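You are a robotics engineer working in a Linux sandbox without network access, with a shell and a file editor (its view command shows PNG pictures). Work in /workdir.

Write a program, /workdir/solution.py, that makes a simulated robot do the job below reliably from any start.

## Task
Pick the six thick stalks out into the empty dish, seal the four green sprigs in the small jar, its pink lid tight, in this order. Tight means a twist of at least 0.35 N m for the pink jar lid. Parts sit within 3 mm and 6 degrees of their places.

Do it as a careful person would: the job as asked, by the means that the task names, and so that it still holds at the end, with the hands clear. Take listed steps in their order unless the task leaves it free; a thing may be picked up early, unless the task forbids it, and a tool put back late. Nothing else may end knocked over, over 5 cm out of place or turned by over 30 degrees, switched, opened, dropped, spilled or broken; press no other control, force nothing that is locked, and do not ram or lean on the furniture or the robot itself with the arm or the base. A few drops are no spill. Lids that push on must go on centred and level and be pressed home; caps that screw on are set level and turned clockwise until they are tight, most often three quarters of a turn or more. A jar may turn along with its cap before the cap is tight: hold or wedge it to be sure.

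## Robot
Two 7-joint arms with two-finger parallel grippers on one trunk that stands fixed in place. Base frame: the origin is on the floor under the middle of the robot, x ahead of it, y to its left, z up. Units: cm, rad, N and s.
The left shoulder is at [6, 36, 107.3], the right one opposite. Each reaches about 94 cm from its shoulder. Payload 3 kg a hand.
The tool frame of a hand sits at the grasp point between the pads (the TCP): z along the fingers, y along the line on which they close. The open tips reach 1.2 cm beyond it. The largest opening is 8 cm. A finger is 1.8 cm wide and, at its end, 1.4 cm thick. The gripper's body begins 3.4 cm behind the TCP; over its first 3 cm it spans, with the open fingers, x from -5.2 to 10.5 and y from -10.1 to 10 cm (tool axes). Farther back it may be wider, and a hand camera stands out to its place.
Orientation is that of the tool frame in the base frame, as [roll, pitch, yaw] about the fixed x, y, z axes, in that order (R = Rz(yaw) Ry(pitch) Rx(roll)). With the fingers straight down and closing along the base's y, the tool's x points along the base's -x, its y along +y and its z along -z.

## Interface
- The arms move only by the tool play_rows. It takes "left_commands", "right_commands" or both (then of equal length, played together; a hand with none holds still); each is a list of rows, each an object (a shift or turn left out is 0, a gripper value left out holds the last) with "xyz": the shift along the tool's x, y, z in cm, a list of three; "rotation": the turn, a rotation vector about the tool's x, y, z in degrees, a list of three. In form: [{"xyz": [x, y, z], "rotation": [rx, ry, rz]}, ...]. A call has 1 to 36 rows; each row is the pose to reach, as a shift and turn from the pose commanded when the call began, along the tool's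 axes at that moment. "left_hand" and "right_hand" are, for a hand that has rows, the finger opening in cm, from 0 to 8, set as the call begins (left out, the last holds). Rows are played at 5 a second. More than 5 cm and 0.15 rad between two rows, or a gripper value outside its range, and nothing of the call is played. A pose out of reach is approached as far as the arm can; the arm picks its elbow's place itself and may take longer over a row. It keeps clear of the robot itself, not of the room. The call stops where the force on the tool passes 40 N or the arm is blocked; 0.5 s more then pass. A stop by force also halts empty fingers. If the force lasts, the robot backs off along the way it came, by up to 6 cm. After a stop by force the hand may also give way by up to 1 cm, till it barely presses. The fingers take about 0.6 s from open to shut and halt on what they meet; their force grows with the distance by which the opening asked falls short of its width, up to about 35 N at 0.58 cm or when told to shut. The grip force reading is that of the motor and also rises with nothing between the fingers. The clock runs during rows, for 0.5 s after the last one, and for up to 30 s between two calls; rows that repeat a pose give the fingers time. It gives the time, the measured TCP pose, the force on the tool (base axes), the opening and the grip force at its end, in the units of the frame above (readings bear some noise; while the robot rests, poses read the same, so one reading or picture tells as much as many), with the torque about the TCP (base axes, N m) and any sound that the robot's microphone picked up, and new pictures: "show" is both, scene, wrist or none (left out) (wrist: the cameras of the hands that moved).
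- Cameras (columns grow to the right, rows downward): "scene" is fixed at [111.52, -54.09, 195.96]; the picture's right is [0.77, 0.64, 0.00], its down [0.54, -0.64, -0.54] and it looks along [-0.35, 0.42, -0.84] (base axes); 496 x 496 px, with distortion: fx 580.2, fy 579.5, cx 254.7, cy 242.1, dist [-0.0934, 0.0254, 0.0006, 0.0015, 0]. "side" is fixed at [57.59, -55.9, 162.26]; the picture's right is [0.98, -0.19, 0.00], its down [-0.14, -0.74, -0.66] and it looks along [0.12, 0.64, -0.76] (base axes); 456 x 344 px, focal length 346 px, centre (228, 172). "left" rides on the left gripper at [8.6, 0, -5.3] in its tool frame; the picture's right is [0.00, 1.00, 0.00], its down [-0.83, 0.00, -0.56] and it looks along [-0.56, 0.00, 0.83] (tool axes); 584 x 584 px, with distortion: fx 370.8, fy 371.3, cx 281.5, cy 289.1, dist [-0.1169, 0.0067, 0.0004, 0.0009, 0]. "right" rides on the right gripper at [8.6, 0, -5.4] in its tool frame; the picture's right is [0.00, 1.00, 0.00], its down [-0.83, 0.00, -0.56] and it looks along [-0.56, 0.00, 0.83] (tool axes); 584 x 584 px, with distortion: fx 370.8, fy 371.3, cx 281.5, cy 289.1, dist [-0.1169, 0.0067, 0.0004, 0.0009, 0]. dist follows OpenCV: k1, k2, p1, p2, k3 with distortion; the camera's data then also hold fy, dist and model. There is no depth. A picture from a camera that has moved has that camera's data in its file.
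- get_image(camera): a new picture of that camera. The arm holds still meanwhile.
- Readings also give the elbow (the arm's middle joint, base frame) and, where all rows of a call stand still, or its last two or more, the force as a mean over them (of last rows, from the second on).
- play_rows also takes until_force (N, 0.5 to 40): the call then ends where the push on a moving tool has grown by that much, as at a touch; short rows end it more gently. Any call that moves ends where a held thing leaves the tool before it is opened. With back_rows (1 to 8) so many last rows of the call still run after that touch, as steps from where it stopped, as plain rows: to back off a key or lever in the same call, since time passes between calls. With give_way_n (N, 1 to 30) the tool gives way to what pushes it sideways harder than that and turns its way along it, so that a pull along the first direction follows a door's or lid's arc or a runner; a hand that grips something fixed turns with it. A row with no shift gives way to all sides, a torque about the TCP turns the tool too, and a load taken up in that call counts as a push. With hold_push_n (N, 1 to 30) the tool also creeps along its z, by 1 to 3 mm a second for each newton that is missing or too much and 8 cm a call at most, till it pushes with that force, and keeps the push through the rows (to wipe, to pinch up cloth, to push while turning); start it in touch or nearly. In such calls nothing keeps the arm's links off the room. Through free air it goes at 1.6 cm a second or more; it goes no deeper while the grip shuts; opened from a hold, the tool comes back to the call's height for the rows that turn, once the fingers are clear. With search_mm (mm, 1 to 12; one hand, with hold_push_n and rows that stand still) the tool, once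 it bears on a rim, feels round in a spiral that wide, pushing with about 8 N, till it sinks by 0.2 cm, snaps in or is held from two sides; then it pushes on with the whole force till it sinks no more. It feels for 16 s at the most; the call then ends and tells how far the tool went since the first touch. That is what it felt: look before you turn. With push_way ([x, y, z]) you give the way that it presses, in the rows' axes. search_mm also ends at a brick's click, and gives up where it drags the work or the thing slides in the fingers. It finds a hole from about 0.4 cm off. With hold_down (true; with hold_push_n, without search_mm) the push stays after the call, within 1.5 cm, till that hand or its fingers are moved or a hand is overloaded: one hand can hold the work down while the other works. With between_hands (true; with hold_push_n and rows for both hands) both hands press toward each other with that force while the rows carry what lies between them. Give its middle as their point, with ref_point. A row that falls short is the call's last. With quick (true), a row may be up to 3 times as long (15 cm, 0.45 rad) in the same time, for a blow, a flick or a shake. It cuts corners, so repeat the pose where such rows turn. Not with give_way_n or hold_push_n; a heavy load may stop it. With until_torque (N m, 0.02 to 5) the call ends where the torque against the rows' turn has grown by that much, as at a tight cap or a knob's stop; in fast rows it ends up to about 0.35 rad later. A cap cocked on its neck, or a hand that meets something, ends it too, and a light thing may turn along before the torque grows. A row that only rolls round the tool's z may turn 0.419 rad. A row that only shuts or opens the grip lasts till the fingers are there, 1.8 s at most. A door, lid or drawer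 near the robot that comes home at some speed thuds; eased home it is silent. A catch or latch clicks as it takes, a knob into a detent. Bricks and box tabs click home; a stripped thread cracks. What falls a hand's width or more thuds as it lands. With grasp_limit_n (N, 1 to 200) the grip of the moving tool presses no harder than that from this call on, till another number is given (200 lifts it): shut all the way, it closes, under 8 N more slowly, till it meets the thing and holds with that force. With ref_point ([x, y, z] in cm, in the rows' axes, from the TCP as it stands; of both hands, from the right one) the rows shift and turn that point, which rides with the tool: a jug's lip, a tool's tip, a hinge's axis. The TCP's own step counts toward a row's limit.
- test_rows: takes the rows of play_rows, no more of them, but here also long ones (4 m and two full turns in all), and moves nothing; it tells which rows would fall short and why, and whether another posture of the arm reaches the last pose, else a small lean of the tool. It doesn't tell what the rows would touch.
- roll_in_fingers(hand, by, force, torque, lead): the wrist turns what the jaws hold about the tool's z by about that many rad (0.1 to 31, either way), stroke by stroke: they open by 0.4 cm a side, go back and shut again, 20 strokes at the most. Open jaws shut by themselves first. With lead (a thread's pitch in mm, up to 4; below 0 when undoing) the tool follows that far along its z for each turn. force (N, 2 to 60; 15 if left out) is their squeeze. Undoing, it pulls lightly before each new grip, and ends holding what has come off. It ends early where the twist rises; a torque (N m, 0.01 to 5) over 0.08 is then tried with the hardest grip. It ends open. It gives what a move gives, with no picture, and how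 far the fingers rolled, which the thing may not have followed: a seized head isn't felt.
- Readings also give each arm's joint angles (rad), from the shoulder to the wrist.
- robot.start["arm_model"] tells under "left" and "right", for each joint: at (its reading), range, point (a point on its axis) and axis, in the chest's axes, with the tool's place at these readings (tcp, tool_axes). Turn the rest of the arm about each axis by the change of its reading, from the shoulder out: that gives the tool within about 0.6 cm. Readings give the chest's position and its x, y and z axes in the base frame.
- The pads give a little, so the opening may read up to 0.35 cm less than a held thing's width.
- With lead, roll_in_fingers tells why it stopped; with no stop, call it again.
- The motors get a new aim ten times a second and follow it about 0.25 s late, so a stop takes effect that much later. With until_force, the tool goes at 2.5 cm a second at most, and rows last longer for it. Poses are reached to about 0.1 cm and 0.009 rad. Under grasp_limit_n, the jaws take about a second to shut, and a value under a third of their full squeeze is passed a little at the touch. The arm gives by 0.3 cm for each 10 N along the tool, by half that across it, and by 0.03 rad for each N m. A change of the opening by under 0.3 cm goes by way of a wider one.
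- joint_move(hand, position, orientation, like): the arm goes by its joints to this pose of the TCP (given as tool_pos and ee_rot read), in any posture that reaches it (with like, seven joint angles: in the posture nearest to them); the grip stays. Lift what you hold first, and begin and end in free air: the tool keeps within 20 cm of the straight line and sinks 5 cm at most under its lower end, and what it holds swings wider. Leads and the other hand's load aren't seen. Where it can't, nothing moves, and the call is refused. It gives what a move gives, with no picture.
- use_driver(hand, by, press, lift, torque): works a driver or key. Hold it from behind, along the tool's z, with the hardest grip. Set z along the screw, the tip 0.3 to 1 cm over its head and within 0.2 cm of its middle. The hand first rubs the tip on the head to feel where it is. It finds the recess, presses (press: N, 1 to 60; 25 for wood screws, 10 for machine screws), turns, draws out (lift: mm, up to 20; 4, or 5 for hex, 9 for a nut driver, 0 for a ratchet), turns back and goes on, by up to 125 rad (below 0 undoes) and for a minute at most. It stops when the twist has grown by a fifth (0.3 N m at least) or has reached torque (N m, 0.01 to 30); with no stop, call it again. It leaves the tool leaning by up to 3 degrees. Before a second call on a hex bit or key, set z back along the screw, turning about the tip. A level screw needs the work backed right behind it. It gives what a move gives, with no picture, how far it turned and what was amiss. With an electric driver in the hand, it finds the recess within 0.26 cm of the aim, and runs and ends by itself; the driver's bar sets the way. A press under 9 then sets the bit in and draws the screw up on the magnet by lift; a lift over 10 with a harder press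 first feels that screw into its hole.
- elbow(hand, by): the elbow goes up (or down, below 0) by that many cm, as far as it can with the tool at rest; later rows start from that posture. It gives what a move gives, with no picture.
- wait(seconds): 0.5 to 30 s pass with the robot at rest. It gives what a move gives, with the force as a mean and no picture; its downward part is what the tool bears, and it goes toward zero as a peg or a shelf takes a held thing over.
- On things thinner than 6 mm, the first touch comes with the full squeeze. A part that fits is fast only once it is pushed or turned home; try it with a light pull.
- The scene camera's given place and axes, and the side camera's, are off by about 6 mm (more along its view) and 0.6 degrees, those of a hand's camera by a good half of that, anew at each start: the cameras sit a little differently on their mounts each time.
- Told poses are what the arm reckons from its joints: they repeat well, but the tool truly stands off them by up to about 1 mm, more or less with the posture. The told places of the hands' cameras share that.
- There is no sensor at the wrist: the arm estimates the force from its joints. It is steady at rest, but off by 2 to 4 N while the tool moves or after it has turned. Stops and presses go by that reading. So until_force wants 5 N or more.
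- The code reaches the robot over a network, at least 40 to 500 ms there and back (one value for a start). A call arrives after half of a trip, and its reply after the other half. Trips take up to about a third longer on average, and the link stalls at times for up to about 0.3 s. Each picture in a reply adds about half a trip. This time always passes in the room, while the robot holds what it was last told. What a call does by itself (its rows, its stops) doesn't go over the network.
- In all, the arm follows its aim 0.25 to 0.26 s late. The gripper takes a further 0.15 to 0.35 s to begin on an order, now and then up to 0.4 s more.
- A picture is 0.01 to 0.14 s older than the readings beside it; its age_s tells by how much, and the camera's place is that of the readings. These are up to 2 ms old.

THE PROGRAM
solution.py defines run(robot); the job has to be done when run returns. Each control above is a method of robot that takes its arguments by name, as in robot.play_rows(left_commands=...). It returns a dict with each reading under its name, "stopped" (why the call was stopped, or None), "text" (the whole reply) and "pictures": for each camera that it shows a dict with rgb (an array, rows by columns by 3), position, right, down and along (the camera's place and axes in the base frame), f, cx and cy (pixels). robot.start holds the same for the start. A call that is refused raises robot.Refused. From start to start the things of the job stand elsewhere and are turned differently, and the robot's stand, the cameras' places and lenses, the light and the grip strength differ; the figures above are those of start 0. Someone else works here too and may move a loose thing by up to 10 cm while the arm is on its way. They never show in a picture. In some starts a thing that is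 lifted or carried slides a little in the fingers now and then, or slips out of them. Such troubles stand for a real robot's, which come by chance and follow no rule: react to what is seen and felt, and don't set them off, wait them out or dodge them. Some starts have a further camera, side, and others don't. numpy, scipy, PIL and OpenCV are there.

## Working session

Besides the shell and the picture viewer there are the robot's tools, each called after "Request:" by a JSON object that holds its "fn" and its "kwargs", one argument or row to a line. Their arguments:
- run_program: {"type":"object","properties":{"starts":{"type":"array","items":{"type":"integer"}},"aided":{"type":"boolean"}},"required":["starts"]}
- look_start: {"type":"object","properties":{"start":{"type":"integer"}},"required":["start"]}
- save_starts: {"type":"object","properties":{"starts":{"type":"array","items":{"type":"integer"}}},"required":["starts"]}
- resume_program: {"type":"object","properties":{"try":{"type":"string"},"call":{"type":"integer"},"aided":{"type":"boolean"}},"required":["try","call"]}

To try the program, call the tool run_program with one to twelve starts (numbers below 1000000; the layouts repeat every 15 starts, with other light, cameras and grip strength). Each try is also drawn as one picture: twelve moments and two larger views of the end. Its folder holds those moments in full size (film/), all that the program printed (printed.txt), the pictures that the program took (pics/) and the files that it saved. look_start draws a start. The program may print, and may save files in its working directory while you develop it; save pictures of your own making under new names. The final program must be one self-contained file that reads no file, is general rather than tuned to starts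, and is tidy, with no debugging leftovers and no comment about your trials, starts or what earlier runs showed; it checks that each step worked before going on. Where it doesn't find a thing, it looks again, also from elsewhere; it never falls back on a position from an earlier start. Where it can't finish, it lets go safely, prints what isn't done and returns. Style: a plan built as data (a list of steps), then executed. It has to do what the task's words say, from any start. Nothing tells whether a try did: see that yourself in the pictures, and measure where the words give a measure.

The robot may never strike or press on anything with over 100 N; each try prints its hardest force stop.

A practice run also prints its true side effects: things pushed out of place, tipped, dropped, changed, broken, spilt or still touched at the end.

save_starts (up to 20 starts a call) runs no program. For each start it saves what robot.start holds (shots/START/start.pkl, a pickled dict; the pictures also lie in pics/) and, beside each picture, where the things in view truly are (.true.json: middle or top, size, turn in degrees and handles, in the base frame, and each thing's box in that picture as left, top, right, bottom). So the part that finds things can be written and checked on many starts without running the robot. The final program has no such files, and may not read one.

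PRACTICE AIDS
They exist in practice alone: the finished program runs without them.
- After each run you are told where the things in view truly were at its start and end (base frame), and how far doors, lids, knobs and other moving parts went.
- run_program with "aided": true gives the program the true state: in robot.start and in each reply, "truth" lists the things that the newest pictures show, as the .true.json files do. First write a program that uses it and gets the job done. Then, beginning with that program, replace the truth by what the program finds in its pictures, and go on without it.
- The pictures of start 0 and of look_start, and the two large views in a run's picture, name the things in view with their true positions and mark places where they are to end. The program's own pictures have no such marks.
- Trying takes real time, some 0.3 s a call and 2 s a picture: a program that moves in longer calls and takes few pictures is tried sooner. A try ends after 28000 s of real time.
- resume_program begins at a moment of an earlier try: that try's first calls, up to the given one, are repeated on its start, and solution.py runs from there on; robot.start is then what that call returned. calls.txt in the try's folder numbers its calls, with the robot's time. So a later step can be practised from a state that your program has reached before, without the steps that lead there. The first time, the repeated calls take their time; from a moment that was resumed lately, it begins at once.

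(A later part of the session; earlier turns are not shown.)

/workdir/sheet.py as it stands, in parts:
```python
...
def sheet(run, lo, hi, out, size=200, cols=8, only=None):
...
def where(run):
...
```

Request:
{"fn": "run_program", "kwargs": {
  "starts": [205,206,207,208,209,210,211,212,213,214],
  "aided": false
}}

```text
start 205: the program ran to its end; ended at 1178 s after 489 calls; force stops 0; side effects: none; picture: runs/046_start205/film.png
truly, at the start (base frame, cm): empty steel dish middle [73.7, -14.6, 77.5], turned -114.0 degrees; thick stalk middle [77.5, 16.0, 76.6], turned -98.0 degrees; thick stalk middle [73.1, 18.9, 76.6], turned 81.0 degrees; thick stalk middle [86.4, 12.8, 76.3], turned -132.0 degrees; thick stalk middle [59.0, 7.0, 76.3], turned 84.0 degrees; thick stalk middle [64.8, 8.4, 76.6], turned -100.0 degrees; thick stalk middle [77.9, 38.4, 76.3], turned -26.0 degrees; sample jar middle [75.0, 46.8, 80.4], turned 70.0 degrees; green sprig middle [84.6, 43.0, 76.9], turned -160.0 degrees; green sprig middle [86.9, 28.0, 76.9], turned 57.0 degrees; green sprig middle [76.6, 22.8, 77.2], turned -95.0 degrees; green sprig middle [72.1, 7.7, 77.2], turned -90.0 degrees; pink jar lid middle [67.9, 40.3, 76.8], turned -71.0 degrees; picking tray middle [72.5, 16.0, 78.2], turned 0.0 degrees
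truly, at the end (base frame, cm): empty steel dish middle [73.7, -14.6, 77.5], turned -114.0 degrees; thick stalk middle [68.5, -12.4, 76.6], turned -118.0 degrees; thick stalk middle [74.2, -13.9, 76.6], turned 66.0 degrees; thick stalk middle [74.3, -18.3, 76.6], turned 176.0 degrees; thick stalk middle [71.6, -13.7, 76.6], turned 66.0 degrees; thick stalk middle [77.7, -15.6, 76.6], turned -159.0 degrees; thick stalk middle [70.5, -13.3, 76.6], turned -113.0 degrees; sample jar middle [75.5, 46.8, 80.4], turned 62.0 degrees; green sprig middle [74.6, 47.4, 79.1], turned -163.0 degrees; green sprig middle [76.8, 46.5, 78.0], turned -59.0 degrees; green sprig middle [75.4, 48.2, 77.4], turned 1.0 degrees; green sprig middle [75.0, 45.8, 77.5], turned -58.0 degrees; pink jar lid middle [75.5, 46.8, 84.3], turned -79.0 degrees; teapot lid middle [86.0, -48.3, 101.4], turned -80.0 degrees; teacup middle [81.0, -68.0, 94.1], turned -110.0 degrees; teapot middle [86.0, -48.0, 95.7], turned -80.0 degrees
truly, parts that move: scale tare button slides from 0 (shut) to 2 (open) mm: -0 at the start, -0 to -0 on the way, -0 at the end
The lid holds against a twist of 0.81 N m.
Done.

start 206: the program ran to its end; ended at 1770 s after 654 calls; force stops 1, the hardest at 40 N; side effects: none; picture: runs/046_start206/film.png
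truly, at the start (base frame, cm): empty steel dish middle [66.6, -26.7, 77.5], turned 85.0 degrees; thick stalk middle [82.8, 5.5, 76.3], turned 82.0 degrees; thick stalk middle [66.3, 4.8, 76.6], turned -35.0 degrees; thick stalk middle [73.1, -2.2, 76.6], turned -76.0 degrees; thick stalk middle [67.5, -13.1, 76.3], turned -180.0 degrees; thick stalk middle [74.8, 10.8, 76.6], turned 103.0 degrees; thick stalk middle [66.4, 14.9, 76.6], turned 53.0 degrees; sample jar middle [77.1, 30.1, 80.4], turned 103.0 degrees; green sprig middle [75.2, 37.4, 76.9], turned 110.0 degrees; green sprig middle [53.7, 3.6, 76.9], turned -179.0 degrees; green sprig middle [77.9, -12.7, 76.9], turned -29.0 degrees; green sprig middle [61.2, -0.5, 77.2], turned 159.0 degrees; pink jar lid middle [62.2, 33.3, 76.8], turned -97.0 degrees; teapot lid middle [81.0, -58.3, 101.4], turned -80.0 degrees; teapot middle [81.0, -58.0, 95.7], turned -80.0 degrees; batch card middle [88.5, -25.0, 76.1], turned -87.0 degrees
truly, at the end (base frame, cm): empty steel dish middle [66.6, -26.7, 77.5], turned 85.0 degrees; thick stalk middle [60.3, -26.1, 76.6], turned -94.0 degrees; thick stalk middle [64.0, -26.5, 76.6], turned -94.0 degrees; thick stalk middle [70.9, -26.8, 76.6], turned -95.0 degrees; thick stalk middle [62.3, -26.3, 76.6], turned -94.0 degrees; thick stalk middle [66.5, -26.6, 76.6], turned 86.0 degrees; thick stalk middle [69.2, -26.8, 76.6], turned 86.0 degrees; sample jar middle [77.5, 30.1, 80.4], turned 95.0 degrees; green sprig middle [76.8, 29.1, 77.3], turned -61.0 degrees; green sprig middle [77.1, 31.5, 77.7], turned -164.0 degrees; green sprig middle [77.7, 28.9, 79.2], turned 36.0 degrees; green sprig middle [79.0, 29.8, 77.4], turned -102.0 degrees; pink jar lid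 middle [77.5, 30.1, 84.3], turned -105.0 degrees; teapot lid middle [81.0, -58.3, 101.4], turned -80.0 degrees; teapot middle [81.0, -58.0, 95.7], turned -80.0 degrees; teacup middle [76.0, -78.0, 94.1], turned -110.0 degrees
Looking again for a stalk: the load slipped out of the fingers.
Looking again for a stalk: stopped in row 1 (right hand): the force on the tool passed its limit at 40 N (the readings are from after the stop); the commanded pose is now the measured one.
Looking again for a stalk: no stalk lies there.
The lid holds against a twist of 0.96 N m.
Done.

start 207: the program ran to its end; ended at 1214 s after 481 calls; force stops 0; side effects: none; picture: runs/046_start207/film.png
truly, at the start (base frame, cm): empty steel dish middle [70.2, -24.2, 77.5], turned 117.0 degrees; thick stalk middle [69.2, 27.3, 76.3], turned -37.0 degrees; thick stalk middle [53.6, 23.6, 76.3], turned -109.0 degrees; thick stalk middle [71.0, -3.0, 76.6], turned 40.0 degrees; thick stalk middle [63.0, 0.5, 76.6], turned 104.0 degrees; thick stalk middle [54.8, -5.1, 76.3], turned 103.0 degrees; thick stalk middle [54.0, 5.1, 76.3], turned -107.0 degrees; sample jar middle [72.2, 35.8, 80.4], turned 33.0 degrees; green sprig middle [83.2, 34.4, 76.9], turned -53.0 degrees; green sprig middle [82.2, 16.4, 76.9], turned -108.0 degrees; green sprig middle [73.7, 3.0, 77.2], turned 114.0 degrees; green sprig middle [72.3, 15.0, 77.2], turned -162.0 degrees; pink jar lid middle [60.7, 31.3, 76.8], turned -114.0 degrees; picking tray middle [67.5, 6.0, 78.2], turned 0.0 degrees
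truly, at the end (base frame, cm): empty steel dish middle [70.2, -24.2, 77.5], turned 117.0 degrees; thick stalk middle [68.0, -24.3, 76.6], turned 140.0 degrees; thick stalk middle [66.0, -25.4, 76.6], turned -41.0 degrees; thick stalk middle [76.9, -20.8, 76.6], turned 117.0 degrees; thick stalk middle [65.7, -27.7, 76.6], turned 140.0 degrees; thick stalk middle [74.2, -21.9, 76.6], turned 118.0 degrees; thick stalk middle [72.3, -23.3, 76.6], turned -61.0 degrees; sample jar middle [73.3, 35.4, 80.4], turned 15.0 degrees; green sprig middle [74.2, 35.0, 78.3], turned -45.0 degrees; green sprig middle [72.0, 36.1, 79.2], turned -119.0 degrees; green sprig middle [72.4, 34.2, 77.4], turned -37.0 degrees; green sprig middle [73.0, 36.8, 77.3], turned -168.0 degrees; pink jar lid middle [73.3, 35.4, 84.3], turned -126.0 degrees; teapot lid middle [81.1, -58.3, 101.4], turned -80.0 degrees; teapot middle [81.0, -58.0, 95.7], turned -80.0 degrees; teacup middle [76.0, -78.0, 94.1], turned -110.0 degrees
truly, parts that move: scale tare button slides from 0 (shut) to 2 (open) mm: -0 at the start, -0 to -0 on the way, -0 at the end
The lid holds against a twist of 0.71 N m.
Done.

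start 208: the program ran to its end; ended at 1437 s after 530 calls; force stops 0; side effects: none; picture: runs/046_start208/film.png
truly, at the start (base frame, cm): empty steel dish middle [69.0, -22.2, 77.5], turned -88.0 degrees; thick stalk middle [82.6, 14.8, 76.3], turned -114.0 degrees; thick stalk middle [58.1, 27.2, 76.3], turned 124.0 degrees; thick stalk middle [71.2, -5.6, 76.6], turned 161.0 degrees; thick stalk middle [55.1, -10.3, 76.3], turned -90.0 degrees; thick stalk middle [54.1, 7.1, 76.3], turned 72.0 degrees; thick stalk middle [73.3, 8.0, 76.6], turned -123.0 degrees; sample jar middle [76.1, 43.3, 80.4], turned -87.0 degrees; green sprig middle [70.9, 14.9, 77.2], turned -19.0 degrees; green sprig middle [61.8, -1.0, 77.2], turned -61.0 degrees; green sprig middle [82.2, 6.3, 76.9], turned -73.0 degrees; green sprig middle [65.7, 5.9, 77.2], turned 5.0 degrees; pink jar lid middle [67.8, 31.1, 76.8], turned -63.0 degrees; picking tray middle [67.5, 6.0, 78.2], turned 0.0 degrees
truly, at the end (base frame, cm): empty steel dish middle [69.0, -22.2, 77.5], turned -88.0 degrees; thick stalk middle [73.4, -19.4, 76.6], turned 158.0 degrees; thick stalk middle [62.4, -21.4, 76.6], turned 92.0 degrees; thick stalk middle [73.6, -23.1, 76.6], turned 135.0 degrees; thick stalk middle [64.7, -22.3, 76.6], turned -88.0 degrees; thick stalk middle [66.7, -22.3, 76.6], turned 93.0 degrees; thick stalk middle [69.0, -22.3, 76.6], turned -89.0 degrees; sample jar middle [77.2, 43.9, 80.4], turned -108.0 degrees; green sprig middle [77.4, 45.3, 77.3], turned -3.0 degrees; green sprig middle [77.4, 42.6, 79.2], turned 25.0 degrees; green sprig middle [76.1, 44.2, 78.8], turned -153.0 degrees; green sprig middle [77.8, 43.1, 77.4], turned -30.0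 degrees; pink jar lid middle [77.2, 43.9, 84.3], turned -76.0 degrees; teapot lid middle [81.0, -58.3, 101.4], turned -80.0 degrees; teapot middle [81.0, -58.0, 95.7], turned -80.0 degrees; teacup middle [76.0, -78.0, 94.1], turned -110.0 degrees
truly, parts that move: scale tare button slides from 0 (shut) to 2 (open) mm: -0 at the start, -0 to -0 on the way, -0 at the end
The lid holds against a twist of 0.63 N m.
Done.

start 209: the program ran to its end; ended at 1324 s after 533 calls; force stops 0; side effects: none; picture: runs/046_start209/film.png
truly, at the start (base frame, cm): empty steel dish middle [65.6, -22.0, 77.5], turned -91.0 degrees; thick stalk middle [78.3, 27.8, 76.3], turned -77.0 degrees; thick stalk middle [66.3, 4.8, 76.6], turned -35.0 degrees; thick stalk middle [81.9, 16.4, 76.3], turned -95.0 degrees; thick stalk middle [80.5, -1.9, 76.3], turned 94.0 degrees; thick stalk middle [82.1, 6.9, 76.3], turned -117.0 degrees; thick stalk middle [66.1, 38.3, 76.3], turned 41.0 degrees; sample jar middle [73.0, 29.5, 80.4], turned -90.0 degrees; green sprig middle [76.8, 42.0, 76.9], turned -67.0 degrees; green sprig middle [85.4, 34.2, 76.9], turned -162.0 degrees; green sprig middle [54.7, -8.4, 76.9], turned -88.0 degrees; green sprig middle [59.1, 39.7, 76.9], turned -146.0 degrees; pink jar lid middle [62.0, 30.0, 76.8], turned -90.0 degrees; picking tray middle [67.5, 6.0, 78.2], turned 0.0 degrees
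truly, at the end (base frame, cm): empty steel dish middle [65.6, -22.0, 77.5], turned -91.0 degrees; thick stalk middle [63.4, -20.8, 76.6], turned -92.0 degrees; thick stalk middle [65.7, -22.0, 76.6], turned -91.0 degrees; thick stalk middle [60.2, -21.9, 76.6], turned -92.0 degrees; thick stalk middle [70.2, -24.5, 76.6], turned -46.0 degrees; thick stalk middle [70.0, -21.4, 76.6], turned 134.0 degrees; thick stalk middle [61.9, -22.0, 76.6], turned -87.0 degrees; sample jar middle [73.2, 29.5, 80.4], turned -109.0 degrees; green sprig middle [73.4, 28.1, 77.3], turned -172.0 degrees; green sprig middle [74.5, 30.0, 79.5], turned 110.0 degrees; green sprig middle [73.2, 31.0, 77.3], turned -3.0 degrees; green sprig middle [72.2, 29.5, 78.5], turned -178.0 degrees; pink jar lid middle [73.2, 29.5, 84.3], turned -114.0 degrees; teapot lid middle [81.1, -58.3, 101.4], turned -80.0 degrees; teapot middle [81.0, -58.0, 95.7], turned -80.0 degrees; teacup middle [76.0, -78.0, 94.1], turned -110.0 degrees
truly, parts that move: scale tare button slides from 0 (shut) to 2 (open) mm: -0 at the start, -0 to -0 on the way, -0 at the end
Looking again for a stalk: the load slipped out of the fingers.
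Looking again for a stalk: no stalk lies there.
The lid holds against a twist of 0.84 N m.
Done.

start 210: the program ran to its end; ended at 1626 s after 584 calls; force stops 0; side effects: none; picture: runs/046_start210/film.png
truly, at the start (base frame, cm): empty steel dish middle [75.3, -23.3, 77.5], turned -89.0 degrees; thick stalk middle [74.1, 11.9, 76.6], turned 74.0 degrees; thick stalk middle [78.0, -12.1, 76.3], turned 4.0 degrees; thick stalk middle [76.3, 1.7, 76.6], turned -40.0 degrees; thick stalk middle [67.3, -1.8, 76.6], turned -82.0 degrees; thick stalk middle [59.1, 4.4, 76.3], turned 91.0 degrees; thick stalk middle [67.5, 13.2, 76.6], turned -54.0 degrees; sample jar middle [78.9, 33.7, 80.4], turned 0.0 degrees; green sprig middle [74.6, 26.0, 76.9], turned 98.0 degrees; green sprig middle [69.2, 40.3, 76.9], turned 121.0 degrees; green sprig middle [84.8, -9.1, 76.9], turned 97.0 degrees; green sprig middle [60.6, -12.0, 76.9], turned -14.0 degrees; pink jar lid middle [64.7, 29.5, 76.8], turned -74.0 degrees; teapot middle [86.0, -58.0, 95.7], turned -80.0 degrees; teapot lid middle [86.0, -58.3, 101.4], turned -80.0 degrees; batch card middle [93.5, -25.0, 76.1], turned -87.0 degrees
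truly, at the end (base frame, cm): empty steel dish middle [75.3, -23.1, 77.5], turned -89.0 degrees; thick stalk middle [77.8, -23.0, 76.6], turned 92.0 degrees; thick stalk middle [71.0, -23.1, 76.6], turned 91.0 degrees; thick stalk middle [66.9, -23.1, 76.6], turned -89.0 degrees; thick stalk middle [80.2, -22.9, 76.6], turned -89.0 degrees; thick stalk middle [73.0, -23.1, 76.6], turned 91.0 degrees; thick stalk middle [75.6, -23.3, 76.6], turned -89.0 degrees; sample jar middle [79.6, 34.4, 80.4], turned -9.0 degrees; green sprig middle [80.0, 33.0, 77.4], turned 11.0 degrees; green sprig middle [80.6, 35.1, 77.8], turned -147.0 degrees; green sprig middle [78.6, 33.4, 79.2], turned -54.0 degrees; green sprig middle [78.5, 35.2, 77.4], turned -119.0 degrees; pink jar lid middle [79.6, 34.4, 84.3], turned -84.0 degrees; teapot lid middle [86.0, -58.3, 101.4], turned -80.0 degrees; teapot middle [86.0, -58.0, 95.7], turned -80.0 degrees; teacup middle [81.0, -78.0, 94.1], turned -110.0 degrees
The lid holds against a twist of 1.01 N m.
Done.

start 211: the program ran to its end; ended at 1586 s after 604 calls; force stops 0; side effects: none; picture: runs/046_start211/film.png
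truly, at the start (base frame, cm): empty steel dish middle [66.7, -24.1, 77.5], turned -104.0 degrees; thick stalk middle [63.9, -0.2, 76.6], turned 159.0 degrees; thick stalk middle [54.6, 3.2, 76.3], turned -101.0 degrees; thick stalk middle [73.4, 15.1, 76.6], turned -108.0 degrees; thick stalk middle [69.5, -11.2, 76.3], turned -177.0 degrees; thick stalk middle [81.3, 35.8, 76.3], turned 138.0 degrees; thick stalk middle [74.4, 26.4, 76.3], turned -169.0 degrees; sample jar middle [72.7, 32.8, 80.4], turned 94.0 degrees; green sprig middle [62.5, 40.3, 76.9], turned 93.0 degrees; green sprig middle [82.3, 16.5, 76.9], turned -46.0 degrees; green sprig middle [56.8, 24.0, 76.9], turned -26.0 degrees; green sprig middle [67.5, 39.8, 76.9], turned 27.0 degrees; pink jar lid middle [64.1, 30.8, 76.8], turned -92.0 degrees; picking tray middle [67.5, 6.0, 78.2], turned 0.0 degrees; batch card middle [88.5, -25.0, 76.1], turned -87.0 degrees; tongs middle [96.6, -8.4, 77.5], turned 2.0 degrees
truly, at the end (base frame, cm): empty steel dish middle [66.7, -24.2, 77.5], turned -104.0 degrees; thick stalk middle [71.1, -25.1, 76.6], turned 76.0 degrees; thick stalk middle [68.9, -24.6, 76.6], turned -104.0 degrees; thick stalk middle [67.3, -23.7, 76.6], turned -98.0 degrees; thick stalk middle [62.6, -23.0, 76.6], turned -104.0 degrees; thick stalk middle [60.0, -22.5, 76.6], turned 76.0 degrees; thick stalk middle [65.0, -24.0, 76.6], turned 78.0 degrees; sample jar middle [72.6, 32.9, 80.4], turned 79.0 degrees; green sprig middle [74.0, 32.5, 78.8], turned -90.0 degrees; green sprig middle [71.8, 31.6, 79.1], turned -57.0 degrees; green sprig middle [72.3, 33.0, 77.3], turned -41.0 degrees; green sprig middle [71.8, 34.0, 79.2], turned 34.0 degrees; pink jar lid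 middle [72.6, 32.9, 84.3], turned -110.0 degrees; teapot lid middle [81.0, -58.3, 101.4], turned -80.0 degrees; teapot middle [81.0, -58.0, 95.7], turned -80.0 degrees; teacup middle [76.0, -78.0, 94.1], turned -110.0 degrees
truly, parts that move: scale tare button slides from 0 (shut) to 2 (open) mm: -0 at the start, -0 to -0 on the way, -0 at the end
Looking again for a stalk: the load slipped out of the fingers.
Looking again for a stalk: no stalk lies there.
The lid holds against a twist of 0.85 N m.
Done.

start 212: the program ran to its end; ended at 1475 s after 604 calls; force stops 1, the hardest at 40 N; side effects: none; picture: runs/046_start212/film.png
truly, at the start (base frame, cm): empty steel dish middle [72.4, 21.7, 77.5], turned -42.0 degrees; thick stalk middle [59.8, 41.0, 76.6], turned -65.0 degrees; thick stalk middle [51.0, 26.1, 76.3], turned 139.0 degrees; thick stalk middle [70.1, 36.7, 76.3], turned -128.0 degrees; thick stalk middle [42.8, 44.1, 76.6], turned -46.0 degrees; thick stalk middle [41.0, 71.2, 76.3], turned 145.0 degrees; thick stalk middle [33.3, 44.0, 76.3], turned 136.0 degrees; sample jar middle [39.8, 63.8, 80.4], turned -50.0 degrees; green sprig middle [32.9, 71.1, 76.9], turned -38.0 degrees; green sprig middle [39.5, 51.3, 77.2], turned -167.0 degrees; green sprig middle [43.2, 33.7, 76.9], turned 24.0 degrees; green sprig middle [52.7, 55.5, 77.2], turned 131.0 degrees; pink jar lid middle [31.0, 57.1, 76.8], turned -50.0 degrees; picking tray middle [51.6, 46.1, 78.2], turned 45.0 degrees; small screw lid middle [49.5, 72.1, 76.7], turned -45.0 degrees; open packing jar middle [59.4, 71.4, 81.2], turned -30.0 degrees
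truly, at the end (base frame, cm): empty steel dish middle [72.4, 21.7, 77.5], turned -42.0 degrees; thick stalk middle [69.7, 18.4, 76.6], turned -41.0 degrees; thick stalk middle [71.0, 20.2, 76.6], turned 139.0 degrees; thick stalk middle [74.0, 23.4, 76.6], turned -39.0 degrees; thick stalk middle [76.8, 26.5, 76.6], turned -41.0 degrees; thick stalk middle [75.3, 25.0, 76.6], turned 139.0 degrees; thick stalk middle [72.5, 21.8, 76.6], turned 138.0 degrees; sample jar middle [39.4, 66.6, 78.9], turned -4.0 degrees; green sprig middle [40.3, 64.8, 77.7], turned 124.0 degrees; green sprig middle [39.1, 69.5, 77.8], turned -166.0 degrees; green sprig middle [38.4, 64.2, 77.7], turned -67.0 degrees; green sprig middle [39.1, 67.0, 77.5], turned 27.0 degrees; pink jar lid middle [39.6, 70.9, 79.0], turned -4.0 degrees; small screw lid middle [49.5, 72.1, 76.7], turned -45.0 degrees; open packing jar middle [59.4, 71.4, 81.2], turned -30.0 degrees; picking tray middle [51.8, 45.8, 78.2], turned 45.0 degrees
truly, parts that move: syrup pump slides from 0 (shut) to 13 (open) mm: -0 at the start, -0 to -0 on the way, -0 at the end; scale tare button slides from 0 (shut) to 2 (open) mm: -0 at the start, -0 to -0 on the way, -0 at the end
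Looking again for a stalk: stopped in row 4 (left hand): the force on the tool passed its limit at 40 N (the readings are from after the stop); the commanded pose is now the measured one.
Could not set the lid on the jar: the lid is not on the jar.
Could not set the lid on the jar: the jar is not in sight.
Could not set the lid on the jar: the jar is not in sight.
Could not set the lid on the jar: the jar is not in sight.
Not done: set the lid on the jar; run the lid down its thread; tighten the lid; check the closed jar; take the hands away.

start 213: the program ran to its end; ended at 1375 s after 542 calls; force stops 0; side effects: none; picture: runs/046_start213/film.png
truly, at the start (base frame, cm): empty steel dish middle [62.0, -18.4, 77.5], turned 2.0 degrees; thick stalk middle [74.6, 11.6, 76.6], turned 108.0 degrees; thick stalk middle [73.2, 20.4, 76.6], turned 113.0 degrees; thick stalk middle [64.5, 0.4, 76.6], turned 167.0 degrees; thick stalk middle [54.5, 5.3, 76.3], turned -87.0 degrees; thick stalk middle [55.0, 43.9, 76.3], turned 37.0 degrees; thick stalk middle [63.5, 11.1, 76.6], turned -126.0 degrees; sample jar middle [76.4, 37.4, 80.4], turned -4.0 degrees; green sprig middle [82.9, 21.3, 76.9], turned -131.0 degrees; green sprig middle [61.3, 47.4, 76.9], turned 130.0 degrees; green sprig middle [69.3, 31.0, 76.9], turned -68.0 degrees; green sprig middle [53.6, 15.2, 76.9], turned -110.0 degrees; pink jar lid middle [62.7, 34.7, 76.8], turned -89.0 degrees; picking tray middle [67.5, 11.0, 78.2], turned 0.0 degrees; batch card middle [88.5, -20.0, 76.1], turned -87.0 degrees; tongs middle [96.6, -3.4, 77.5], turned 2.0 degrees
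truly, at the end (base frame, cm): empty steel dish middle [62.0, -18.4, 77.5], turned 2.0 degrees; thick stalk middle [64.6, -13.0, 76.6], turned 121.0 degrees; thick stalk middle [62.2, -24.7, 76.6], turned 2.0 degrees; thick stalk middle [59.8, -15.1, 76.6], turned 94.0 degrees; thick stalk middle [60.9, -17.5, 76.6], turned -89.0 degrees; thick stalk middle [62.8, -14.2, 76.6], turned -43.0 degrees; thick stalk middle [62.2, -22.6, 76.6], turned -178.0 degrees; sample jar middle [77.5, 38.2, 80.4], turned -16.0 degrees; green sprig middle [77.6, 39.5, 79.1], turned -110.0 degrees; green sprig middle [76.1, 37.8, 78.8], turned 112.0 degrees; green sprig middle [78.8, 37.8, 79.5], turned -170.0 degrees; green sprig middle [77.4, 37.7, 77.3], turned -89.0 degrees; pink jar lid middle [77.5, 38.2, 84.3], turned -98.0 degrees; teapot lid middle [81.1, -53.3, 101.4], turned -80.0 degrees; teapot middle [81.0, -53.0, 95.7], turned -80.0 degrees; teacup middle [76.0, -73.0, 94.1], turned -110.0 degrees
truly, parts that move: scale tare button slides from 0 (shut) to 2 (open) mm: -0 at the start, -0 to -0 on the way, -0 at the end
Looking again for a stalk: the load slipped out of the fingers.
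Looking again for a stalk: the load slipped out of the fingers.
The lid holds against a twist of 0.55 N m.
Done.

start 214: the program ran to its end; ended at 1358 s after 535 calls; force stops 0; side effects: none; picture: runs/046_start214/film.png
truly, at the start (base frame, cm): empty steel dish middle [68.8, -22.2, 77.5], turned -101.0 degrees; thick stalk middle [54.3, 5.5, 76.3], turned 75.0 degrees; thick stalk middle [69.7, 6.1, 76.6], turned -80.0 degrees; thick stalk middle [73.3, -3.4, 76.6], turned -81.0 degrees; thick stalk middle [68.8, 15.6, 76.6], turned -97.0 degrees; thick stalk middle [76.0, 37.3, 76.3], turned -17.0 degrees; thick stalk middle [56.5, 26.1, 76.3], turned 75.0 degrees; sample jar middle [73.4, 30.4, 80.4], turned -77.0 degrees; green sprig middle [74.7, 13.4, 77.2], turned 67.0 degrees; green sprig middle [82.1, 6.4, 76.9], turned 169.0 degrees; green sprig middle [82.7, 15.1, 76.9], turned -53.0 degrees; green sprig middle [65.6, -2.9, 77.2], turned 95.0 degrees; pink jar lid middle [65.1, 28.5, 76.8], turned -77.0 degrees; teapot lid middle [81.0, -58.3, 101.4], turned -80.0 degrees; teapot middle [81.0, -58.0, 95.7], turned -80.0 degrees; picking tray middle [67.5, 6.0, 78.2], turned 0.0 degrees
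truly, at the end (base frame, cm): empty steel dish middle [68.8, -22.2, 77.5], turned -101.0 degrees; thick stalk middle [66.7, -21.7, 76.6], turned 79.0 degrees; thick stalk middle [73.2, -22.9, 76.6], turned -101.0 degrees; thick stalk middle [75.2, -23.4, 76.6], turned -101.0 degrees; thick stalk middle [70.9, -22.6, 76.6], turned -101.0 degrees; thick stalk middle [64.2, -21.5, 76.6], turned -110.0 degrees; thick stalk middle [69.1, -21.2, 76.6], turned 75.0 degrees; sample jar middle [73.4, 30.3, 80.4], turned -89.0 degrees; green sprig middle [72.2, 31.1, 77.4], turned -116.0 degrees; green sprig middle [73.2, 30.6, 78.9], turned -108.0 degrees; green sprig middle [74.8, 30.8, 77.7], turned -65.0 degrees; green sprig middle [73.5, 28.9, 77.3], turned -176.0 degrees; pink jar lid middle [73.4, 30.3, 84.3], turned -94.0 degrees; teapot lid middle [81.0, -58.3, 101.4], turned -80.0 degrees; teapot middle [81.0, -58.0, 95.7], turned -80.0 degrees; teacup middle [76.0, -78.0, 94.1], turned -110.0 degrees
Looking again for a stalk: the fingers did not close on a stalk alone.
The lid holds against a twist of 0.84 N m.
Done.
```

```bash
cd /workdir && cmp solution.py final_046.py && echo same && ls runs/046_start212 && tail -40 runs/046_start212/printed.txt && tail -40 runs/046_start212/calls.txt | cut -c1-260 && ls runs/046_start212/pics | tail -30
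```

```text
same
calls.txt
film
film.png
pics
printed.txt
solution.py
Looking again for a stalk: stopped in row 4 (left hand): the force on the tool passed its limit at 40 N (the readings are from after the stop); the commanded pose is now the measured one.
Could not set the lid on the jar: the lid is not on the jar.
Could not set the lid on the jar: the jar is not in sight.
Could not set the lid on the jar: the jar is not in sight.
Could not set the lid on the jar: the jar is not in sight.
Not done: set the lid on the jar; run the lid down its thread; tighten the lid; check the closed jar; take the hands away.
565 1403.1 s get_image
566 1405.2 s play_rows
567 1405.5 s get_image
568 1409.2 s play_rows
569 1409.5 s get_image
570 1413.2 s play_rows
571 1413.5 s get_image
572 1417.2 s play_rows
573 1417.5 s get_image
574 1419.9 s play_rows
575 1420.2 s get_image
576 1424.7 s play_rows
577 1424.9 s get_image
578 1429.5 s play_rows
579 1429.7 s get_image
580 1431.9 s play_rows
581 1432.2 s get_image
582 1435.9 s play_rows
583 1436.2 s get_image
584 1439.9 s play_rows
585 1440.1 s get_image
586 1443.8 s play_rows
587 1444.1 s get_image
588 1446.5 s play_rows
589 1446.8 s get_image
590 1451.3 s play_rows
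591 1451.6 s get_image
592 1456.1 s play_rows
593 1456.4 s get_image
594 1458.5 s play_rows
595 1458.8 s get_image
596 1459.9 s play_rows
597 1463.2 s joint_move
598 1465.6 s play_rows
599 1465.9 s get_image
600 1469.6 s play_rows
601 1469.8 s get_image
602 1473.6 s play_rows
603 1473.8 s get_image
604 1475.1 s play_rows
631_left.json
631_left.png
633_left.json
633_left.png
635_left.json
635_left.png
637_left.json
637_left.png
639_left.json
639_left.png
641_left.json
641_left.png
643_left.json
643_left.png
645_left.json
645_left.png
647_left.json
647_left.png
649_left.json
649_left.png
651_left.json
651_left.png
653_left.json
653_left.png
657_left.json
657_left.png
659_left.json
659_left.png
661_left.json
661_left.png
```

```bash
cd /workdir && cat sheet.py; cat t40.py; ls runs | grep '^046'
```

```text
import sys, json, glob, os
from PIL import Image, ImageDraw
def sheet(run, lo, hi, out, size=200, cols=8, only=None):
    fs=[f for f in sorted(glob.glob(f'runs/{run}/pics/*.png')) if lo<=int(os.path.basename(f).split('_')[0])<=hi]
    if only: fs=[f for f in fs if int(os.path.basename(f).split('_')[0]) in only]
    rows=(len(fs)+cols-1)//cols
    im=Image.new('RGB',(cols*size,rows*size))
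    d=ImageDraw.Draw(im)
    for i,f in enumerate(fs):
        im.paste(Image.open(f).resize((size,size),Image.LANCZOS),((i%cols)*size,(i//cols)*size))
        d.text(((i%cols)*size+3,(i//cols)*size+3),os.path.basename(f)[:-4],fill=(255,255,0))
    im.save(out)
def where(run):
    t={int(l.split()[0]):l.split()[1] for l in open(f'runs/{run}/calls.txt')}
    o=[]
    for f in sorted(glob.glob(f'runs/{run}/pics/*.json')):
        if 'true' in f: continue
        j=json.load(open(f)); p=j['position']; a=j['along']; n=int(os.path.basename(f).split('_')[0])
        k=(76-p[2])/a[2] if a[2]<0 else 0
        o.append(f"{n}{os.path.basename(f).split('_')[1][0]}:{p[0]+k*a[0]:.0f},{p[1]+k*a[1]:.0f},h{p[2]-76:.0f}")
    print(' '.join(o))
import sys, json, glob, os, re
import numpy as np
from PIL import Image, ImageDraw
def proj(j, p):
    d=np.array(p)-j['position']; z=d@j['along']; x=d@j['right']/z; y=d@j['down']/z
    k=j.get('dist',[0]*5); r=x*x+y*y; s=1+k[0]*r+k[1]*r*r
    return j['cx']+j['f']*x*s, j['cy']+j.get('fy',j['f'])*y*s, z
def last_view(run, p, zmax, vmax=330):
    best=None
    for f in sorted(glob.glob(f'runs/{run}/pics/*.json')):
        if 'true' in f or 'scene' in f or 'side' in f: continue
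        j=json.load(open(f)); u,v,z=proj(j,p)
        if 0<z<zmax and 150<u<430 and 110<v<vmax: best=(f[:-5]+'.png',u,v,z,j)
    return best
def make(runs, out, half, zmax, size=320, cols=5):
    rows=(len(runs)+cols-1)//cols
    im=Image.new('RGB',(cols*size,rows*size)); d=ImageDraw.Draw(im)
    for i,(run,p) in enumerate(runs):
        f,u,v,z,j=last_view(run,p,zmax); h=half*j['f']/z
        im.paste(Image.open(f).crop((int(u-h),int(v-h),int(u+h),int(v+h))).resize((size,size),Image.LANCZOS),((i%cols)*size,(i//cols)*size))
        d.text(((i%cols)*size+3,(i//cols)*size+3),run[-3:]+' '+os.path.basename(f)[:-4],fill=(255,255,0))
    im.save(out)
if __name__=='__main__':
    D={185:(69,-22.3),186:(69.5,-22.3),187:(69,-26.7),188:(65.3,-24.3),189:(69.7,-25.1),190:(73.7,-14.6),191:(66.6,-26.6),192:(70.1,-24.2),194:(65.6,-22)}
    make([(f'040_start{s}',(*p,76.6)) for s,p in D.items()],'v.png',12,26)
046_start205
046_start206
046_start207
046_start208
046_start209
046_start210
046_start211
046_start212
046_start213
046_start214
```

```bash
cd /workdir && python -c "
from sheet import *
where('046_start212')" | fold -w 220 | tail -22; grep -n "def .*lid" solution.py
```

```text
0l:52,43,h34 0r:53,4,h41 0s:39,57,h70 0s:48,30,h69 5l:60,56,h51 7l:69,38,h51 10l:75,22,h51 12l:77,6,h51 16r:60,-56,h51 18r:70,-38,h51 21r:75,-21,h51 23r:76,-6,h51 29l:73,18,h30 32l:59,33,h30 34l:45,49,h30 37l:28,67,h30 3
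9l:51,89,h29 42l:62,78,h28 44l:73,67,h29 46l:85,54,h29 49l:58,36,h21 52l:49,47,h21 54l:37,70,h33 57l:49,58,h33 59l:62,45,h33 62l:76,33,h33 64l:52,40,h22 67l:42,48,h20 70l:32,59,h23 72l:41,66,h21 75l:41,76,h21 79l:39,72,h
10 89l:78,18,h28 96l:77,17,h28 99l:74,40,h21 101l:66,33,h21 105l:71,38,h11 113l:68,17,h28 121l:77,17,h28 123l:35,48,h22 125l:31,39,h19 131l:35,48,h22 134l:31,39,h19 137l:32,45,h13 146l:78,18,h28 152l:77,17,h28 155l:55,29
,h21 157l:47,23,h21 160l:50,27,h11 169l:77,17,h28 175l:77,17,h28 177l:60,42,h39 183l:63,45,h21 185l:56,37,h21 189l:59,43,h12 197l:62,52,h19 199l:57,56,h19 201l:77,26,h28 208l:78,17,h28 210l:43,50,h21 212l:47,42,h21 214l:
37,41,h18 222l:43,50,h25 224l:48,41,h25 226l:37,41,h24 229l:73,20,h29 231l:58,35,h30 233l:43,52,h29 235l:26,68,h30 237l:49,91,h28 239l:60,80,h28 241l:71,69,h28 243l:83,56,h28 245l:58,37,h21 247l:49,48,h21 250l:38,71,h33 
252l:50,57,h33 254l:62,45,h33 256l:75,31,h33 258l:52,39,h22 260l:43,48,h20 262l:85,11,h31 264l:82,17,h32 267l:12,83,h32 269l:26,81,h32 272l:37,41,h18 274l:47,41,h21 276l:43,49,h21 283l:48,49,h21 285l:52,41,h21 287l:42,41
,h20 290l:45,46,h11 298l:48,41,h26 300l:55,51,h26 307l:51,34,h21 309l:58,42,h21 312l:56,41,h12 320l:62,52,h19 322l:58,56,h19 324l:77,26,h28 330l:77,17,h28 332l:75,26,h22 334l:75,18,h22 336l:67,21,h22 339l:32,59,h23 343l:
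38,30,h19 345l:47,37,h21 348l:44,34,h12 358l:48,67,h23 363l:48,67,h23 365l:48,67,h23 367l:48,67,h23 369l:32,76,h21 371l:34,66,h21 374l:33,71,h12 382l:46,58,h23 387l:46,58,h23 389l:46,58,h23 391l:46,58,h23 393l:51,50,h21 
395l:55,60,h21 402l:48,68,h23 404l:52,56,h21 406l:47,47,h21 409l:50,52,h13 416l:62,52,h19 419l:58,56,h19 421l:46,70,h23 428l:46,70,h23 430l:46,70,h23 432l:46,70,h23 434l:42,56,h21 436l:37,45,h19 443l:37,72,h23 445l:44,54
,h21 447l:39,44,h20 450l:42,49,h13 457l:62,52,h19 459l:58,56,h19 461l:46,70,h23 467l:46,70,h23 469l:46,70,h23 471l:38,69,h25 473l:45,63,h25 475l:36,59,h25 477l:69,16,h28 479l:46,38,h39 481l:39,55,h25 483l:41,72,h25 485l:
37,71,h23 487l:47,63,h24 489l:34,57,h23 491l:30,51,h19 493l:31,62,h21 499l:44,63,h19 504l:41,64,h15 513l:39,55,h25 515l:41,72,h25 517l:37,71,h24 519l:47,63,h23 522l:34,57,h23 524l:32,57,h36 526l:46,56,h36 528l:48,70,h36 
530l:34,72,h36 532l:21,56,h23 534l:30,48,h23 536l:23,46,h21 538l:32,57,h36 540l:46,56,h36 542l:48,70,h36 544l:33,72,h36 546l:43,78,h23 548l:54,71,h23 550l:42,65,h23 552l:32,57,h36 554l:46,56,h36 557l:48,70,h36 559l:33,72
,h36 562l:41,72,h25 566l:39,56,h25 568l:34,57,h23 570l:47,63,h24 572l:37,71,h23 574l:33,72,h36 576l:48,70,h36 578l:46,56,h36 580l:32,57,h36 582l:44,65,h24 586l:56,71,h23 588l:46,78,h23 590l:33,72,h36 593l:48,70,h36 595l:
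46,56,h36 597l:32,57,h36 599l:36,61,h23 601l:48,67,h23 603l:37,74,h23 605l:33,72,h36 607l:48,70,h36 609l:46,56,h36 611l:32,57,h36 614l:39,55,h25 616l:41,72,h25 618l:37,71,h23 620l:47,63,h23 622l:34,57,h23 624l:32,57,h36 
626l:46,56,h36 628l:48,70,h36 631l:33,72,h36 633l:45,78,h23 635l:56,71,h23 637l:44,65,h23 639l:32,58,h36 641l:46,56,h36 643l:48,70,h36 645l:33,72,h36 647l:45,78,h23 649l:56,71,h23 651l:44,65,h23 653l:32,57,h36 657l:46,56
,h36 659l:48,70,h36 661l:34,72,h36
618:def fit_lid(views, centre, z):
824:def find_lid(views, pans, grid, lift):
1286:    def locate_lid(self, arm, xy, height):
1365:    def slide(self, name, shift):
1383:    def slide_back(self, piece=None):
1403:    def free_slides(self, name, way):
1414:    def slides_away(self, name, piece):
1427:    def clear_and_slide(self, name, shift, piece):
1779:    def feel_lid(self, arm):
1790:    def take_lid(self, arm):
1805:    def lower_lid(self, arm):
1825:    def set_lid(self):
1840:    def grip_lid(self, arm, twist):
1851:    def run_lid_down(self):
```

View /workdir/runs/046_start212/film.png

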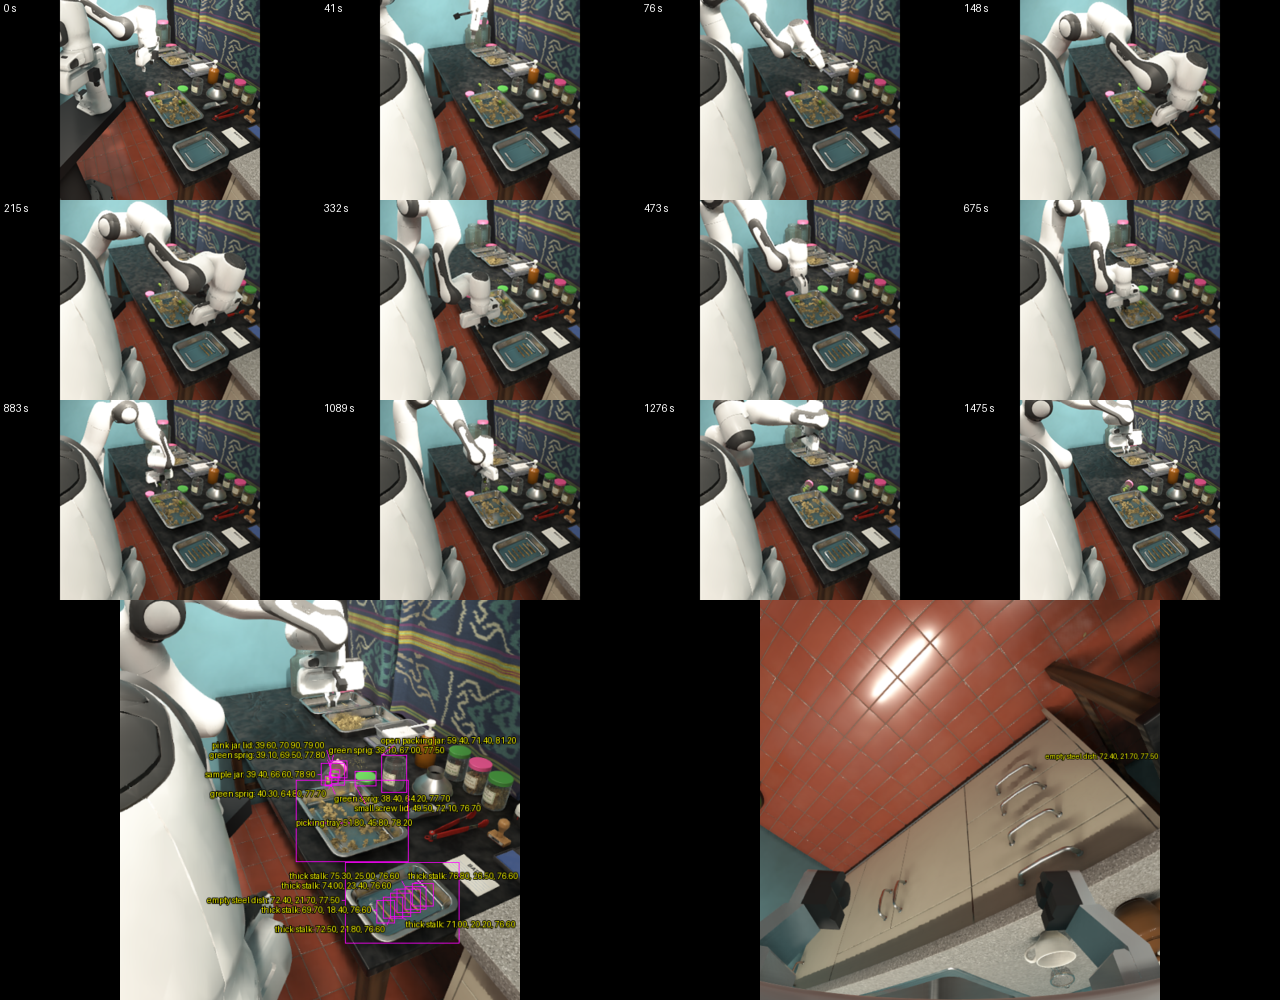

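```bash
cd /workdir && python -c "
from sheet import *
sheet('046_start212',481,522,'v.png',size=380,cols=4)" && sed -n 1770,1900p solution.py && awk '$2>1080 && $2<1200' runs/046_start212/calls.txt
```

```text
            self.gather("stalk", count, count)
        if find_leaves(self.laid, bench.dish):
            print("A stray leaf is left among the stalks in the dish.")

    def look_into_jar(self):
        self.locate_jar(self.nearest(self.bench.jar))

    # ---- the lid

    def feel_lid(self, arm):
        """Feel with the shut fingers how high over the table the lid on the jar sits."""
        place = at_height(self.bench.jar, self.bench.table + LID_SEATED + LID_HEIGHT + 1.2)
        self.go(arm, place, attitude(arm.yaw_for(place, arm.twist(place, arm.yaw))))
        arm.release(0)
        level = arm.feel_down(place, 1.8)
        arm.move(at_height(place, self.ceiling), step=2)
        if level is None:
            raise Failed("the lid is not on the jar")
        return LID_SEATED + level

    def take_lid(self, arm):
        bench = self.bench
        if bench.lid is None:
            self.survey()
        if bench.lid is None:
            raise Failed("the lid is not in sight")
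        self.locate_jar(arm, 3)
        near, bench.lid = bench.lid, None
        bench.lid = self.locate_lid(arm, near, LID_HEIGHT)
        place = at_height(bench.lid, floor_at(bench.pans, bench.lid) + LID_GRIP)
        if plan_upright(bench, place, 7, [arm], bench.lid).cost > 1.5 and norm(bench.lid - bench.jar) < 14:
            self.set_jar_aside(bench.lid)
            self.locate_jar(arm, 3)
        self.take_round(plan_upright(bench, place, 7, [arm], bench.lid), LID_RADIUS, 200)

    def lower_lid(self, arm):
        """Lower the held lid onto the jar's neck, feeling round if it lands on the rim, and let it settle."""
        bench = self.bench
        place = at_height(bench.jar, bench.table + LID_RESTING + LID_GRIP)
        self.go(arm, place, attitude(arm.yaw_for(place, arm.twist(place, arm.yaw))))
        found = find_mouth([arm.picture()], Grid(place, 5, 0.04), bench.table + JAR_HEIGHT, JAR_MOUTH)[0]
        if norm(found - bench.jar) > 0.5:
            self.locate_jar(arm, 3)
            place[:2] = bench.jar
            self.go(arm, place, attitude(arm.yaw_for(place, 0)))
        for offset in [np.zeros(2), *(0.2 * heading(np.arange(5) * 4 * np.pi / 5))]:
            level = arm.feel_down(place + at_height(offset, 0), 1.5)
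            if level is None:
                break
            if level < 0.45:
                self.leave_round(arm)
                return
            arm.move(at_height(arm.place, place[2] + 1.6), step=0.5)
        raise Failed("the lid did not go onto the neck")

    def set_lid(self):
        """Set the lid level on the jar's neck, unless it lies there already."""
        bench, arm = self.bench, self.nearest(self.bench.jar)
        top = LID_RESTING + LID_HEIGHT
        views = self.look_round(arm, at_height(bench.jar, bench.table + top), 16, 2)
        if find_lid(views, bench.pans, Grid(bench.jar, 4.5, 0.15), top) is None:
            self.take_lid(arm)
            self.lower_lid(arm)
        self.lid_level, origin = self.feel_lid(arm), arm.taken_at
        if self.lid_level > LID_RESTING + 0.4:
            self.grip_lid(arm, 0)
            arm.taken_at = origin
            raise Failed("the lid does not sit level on the neck")
        bench.lid, self.lid_seat = None, self.lid_level - LID_RESTING + LID_SEATED

    def grip_lid(self, arm, twist):
        """Find the jar by its lid, and grip the lid with the wrist wound up by twist."""
        bench = self.bench
        bench.jar = self.locate_lid(arm, bench.jar, self.lid_level + LID_HEIGHT)
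        place = at_height(bench.jar, bench.table + self.lid_level + LID_GRIP)
        self.take_round(Grasp(arm, place, attitude(arm.yaw_for(place, twist)), 7.6, 0), LID_RADIUS, 200)

    def screw(self, arm, angle, **options):
        arm.follow([(arm.place - UP * LID_LEAD * part / (2 * np.pi), turn(-UP * part) @ arm.axes)
                    for part in np.linspace(0, angle, int(angle) + 2)[1:]], **options)

    def run_lid_down(self):
        """Turn the lid down till it is near its seat, pressing on it so that the table holds the jar."""
        arm = self.nearest(self.bench.jar)
        self.grip_lid(arm, np.pi)
        self.screw(arm, 270 * DEG, hold_push_n=22)
        self.leave_round(arm)
        self.lid_level = self.feel_lid(arm)
        if self.lid_level > self.lid_seat + 0.15:
            raise Failed("the lid is not yet near its seat")

    def meeting(self, helper):
        """The helper's pose, level and as near to the jar's place as it reaches, for holding the lifted jar."""
        between = np.mean([arm.shoulder[:2] for arm in self.arms], 0) + (56, 0)
        for xy in np.linspace(self.bench.jar, between, 30):
            way = heading(helper.azimuth(xy) - helper.outward * 55 * DEG)
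            place, axes = at_height(xy, self.bench.table + 17), attitude(bearing(way), way * np.pi / 2)
            if helper.slack(place, axes) > 9:
                break
        return place, axes

    def turn_home(self, arm, helper, twist):
        """Turn the lid in small steps. Returns whether the helper came to feel the twist steadily, or a hard stop."""
        rest, turned, felt = helper.read("moment")[2], 0.0, [0.0] * 8
        while turned < 220 * DEG:
            angle = (5 if max(felt[-2:]) < 0.2 else 2) * DEG
            self.screw(arm, angle)
            felt, turned = felt[1:] + [abs(arm.reply[f"{helper.side}_moment"][2] - rest)], turned + angle
            if np.median(felt) > twist or felt[-1] > 1.5 * twist:
                print(f"The lid holds against a twist of {felt[-1]:.2f} N m.")
                return True
        return False

    def tighten(self, twist):
        """Lift the jar by its lid, hold it with the other hand, turn the lid up to twist (N m) and stand it down."""
        bench, arm = self.bench, self.nearest(self.bench.jar)
        helper, = (other for other in self.arms if other is not arm)
        self.grip_lid(arm, 100 * DEG)
        height = arm.place[2]
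        place, axes = self.meeting(helper)
        top, waiting = place + 5 * UP, place - 14 * axes[:, 2]
        behind = place - 26 * axes[:, 2] + 4 * UP, attitude(bearing(axes[:, 2]))
        self.use(arm, helper)
        helper.travel(*behind, self.ceiling, opening=8)
        try:
            helper.move(waiting, axes)
            arm.travel(top, attitude(arm.yaw_for(top, 100 * DEG)), height + 6)
            helper.move(place, axes, step=2)
            if abs(helper.grip(200) - 2 * JAR_RADIUS) > 0.5:
                raise Failed("the jar did not come along with its lid")
            tight = self.turn_home(arm, helper, twist)
406 1081.4 s play_rows
407 1081.7 s get_image
408 1084.6 s play_rows
409 1084.8 s get_image
410 1086.8 s play_rows
411 1089.3 s play_rows
412 1091.3 s play_rows
413 1092.9 s play_rows
414 1093.1 s get_image
415 1094.7 s play_rows
416 1094.9 s get_image
417 1098.3 s play_rows
418 1098.5 s get_image
419 1103.0 s play_rows
420 1103.3 s get_image
421 1107.8 s play_rows
422 1108.1 s get_image
423 1112.6 s play_rows
424 1112.8 s get_image
425 1116.1 s play_rows
426 1116.4 s get_image
427 1118.9 s play_rows
428 1119.2 s get_image
429 1125.3 s play_rows
430 1125.6 s get_image
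431 1127.7 s play_rows
432 1128.0 s get_image
433 1132.5 s play_rows
434 1132.8 s get_image
435 1137.3 s play_rows
436 1137.6 s get_image
437 1139.9 s play_rows
438 1140.2 s get_image
439 1146.3 s play_rows
440 1146.6 s get_image
441 1150.8 s play_rows
442 1157.2 s play_rows
443 1160.0 s play_rows
444 1162.8 s play_rows
445 1163.0 s get_image
446 1165.3 s play_rows
447 1169.5 s play_rows
448 1171.4 s play_rows
449 1173.6 s play_rows
450 1173.8 s get_image
451 1175.8 s play_rows
452 1177.2 s play_rows
453 1179.7 s play_rows
454 1181.5 s play_rows
455 1187.9 s play_rows
456 1189.2 s play_rows
457 1190.2 s play_rows
458 1193.8 s play_rows
459 1194.0 s get_image
```

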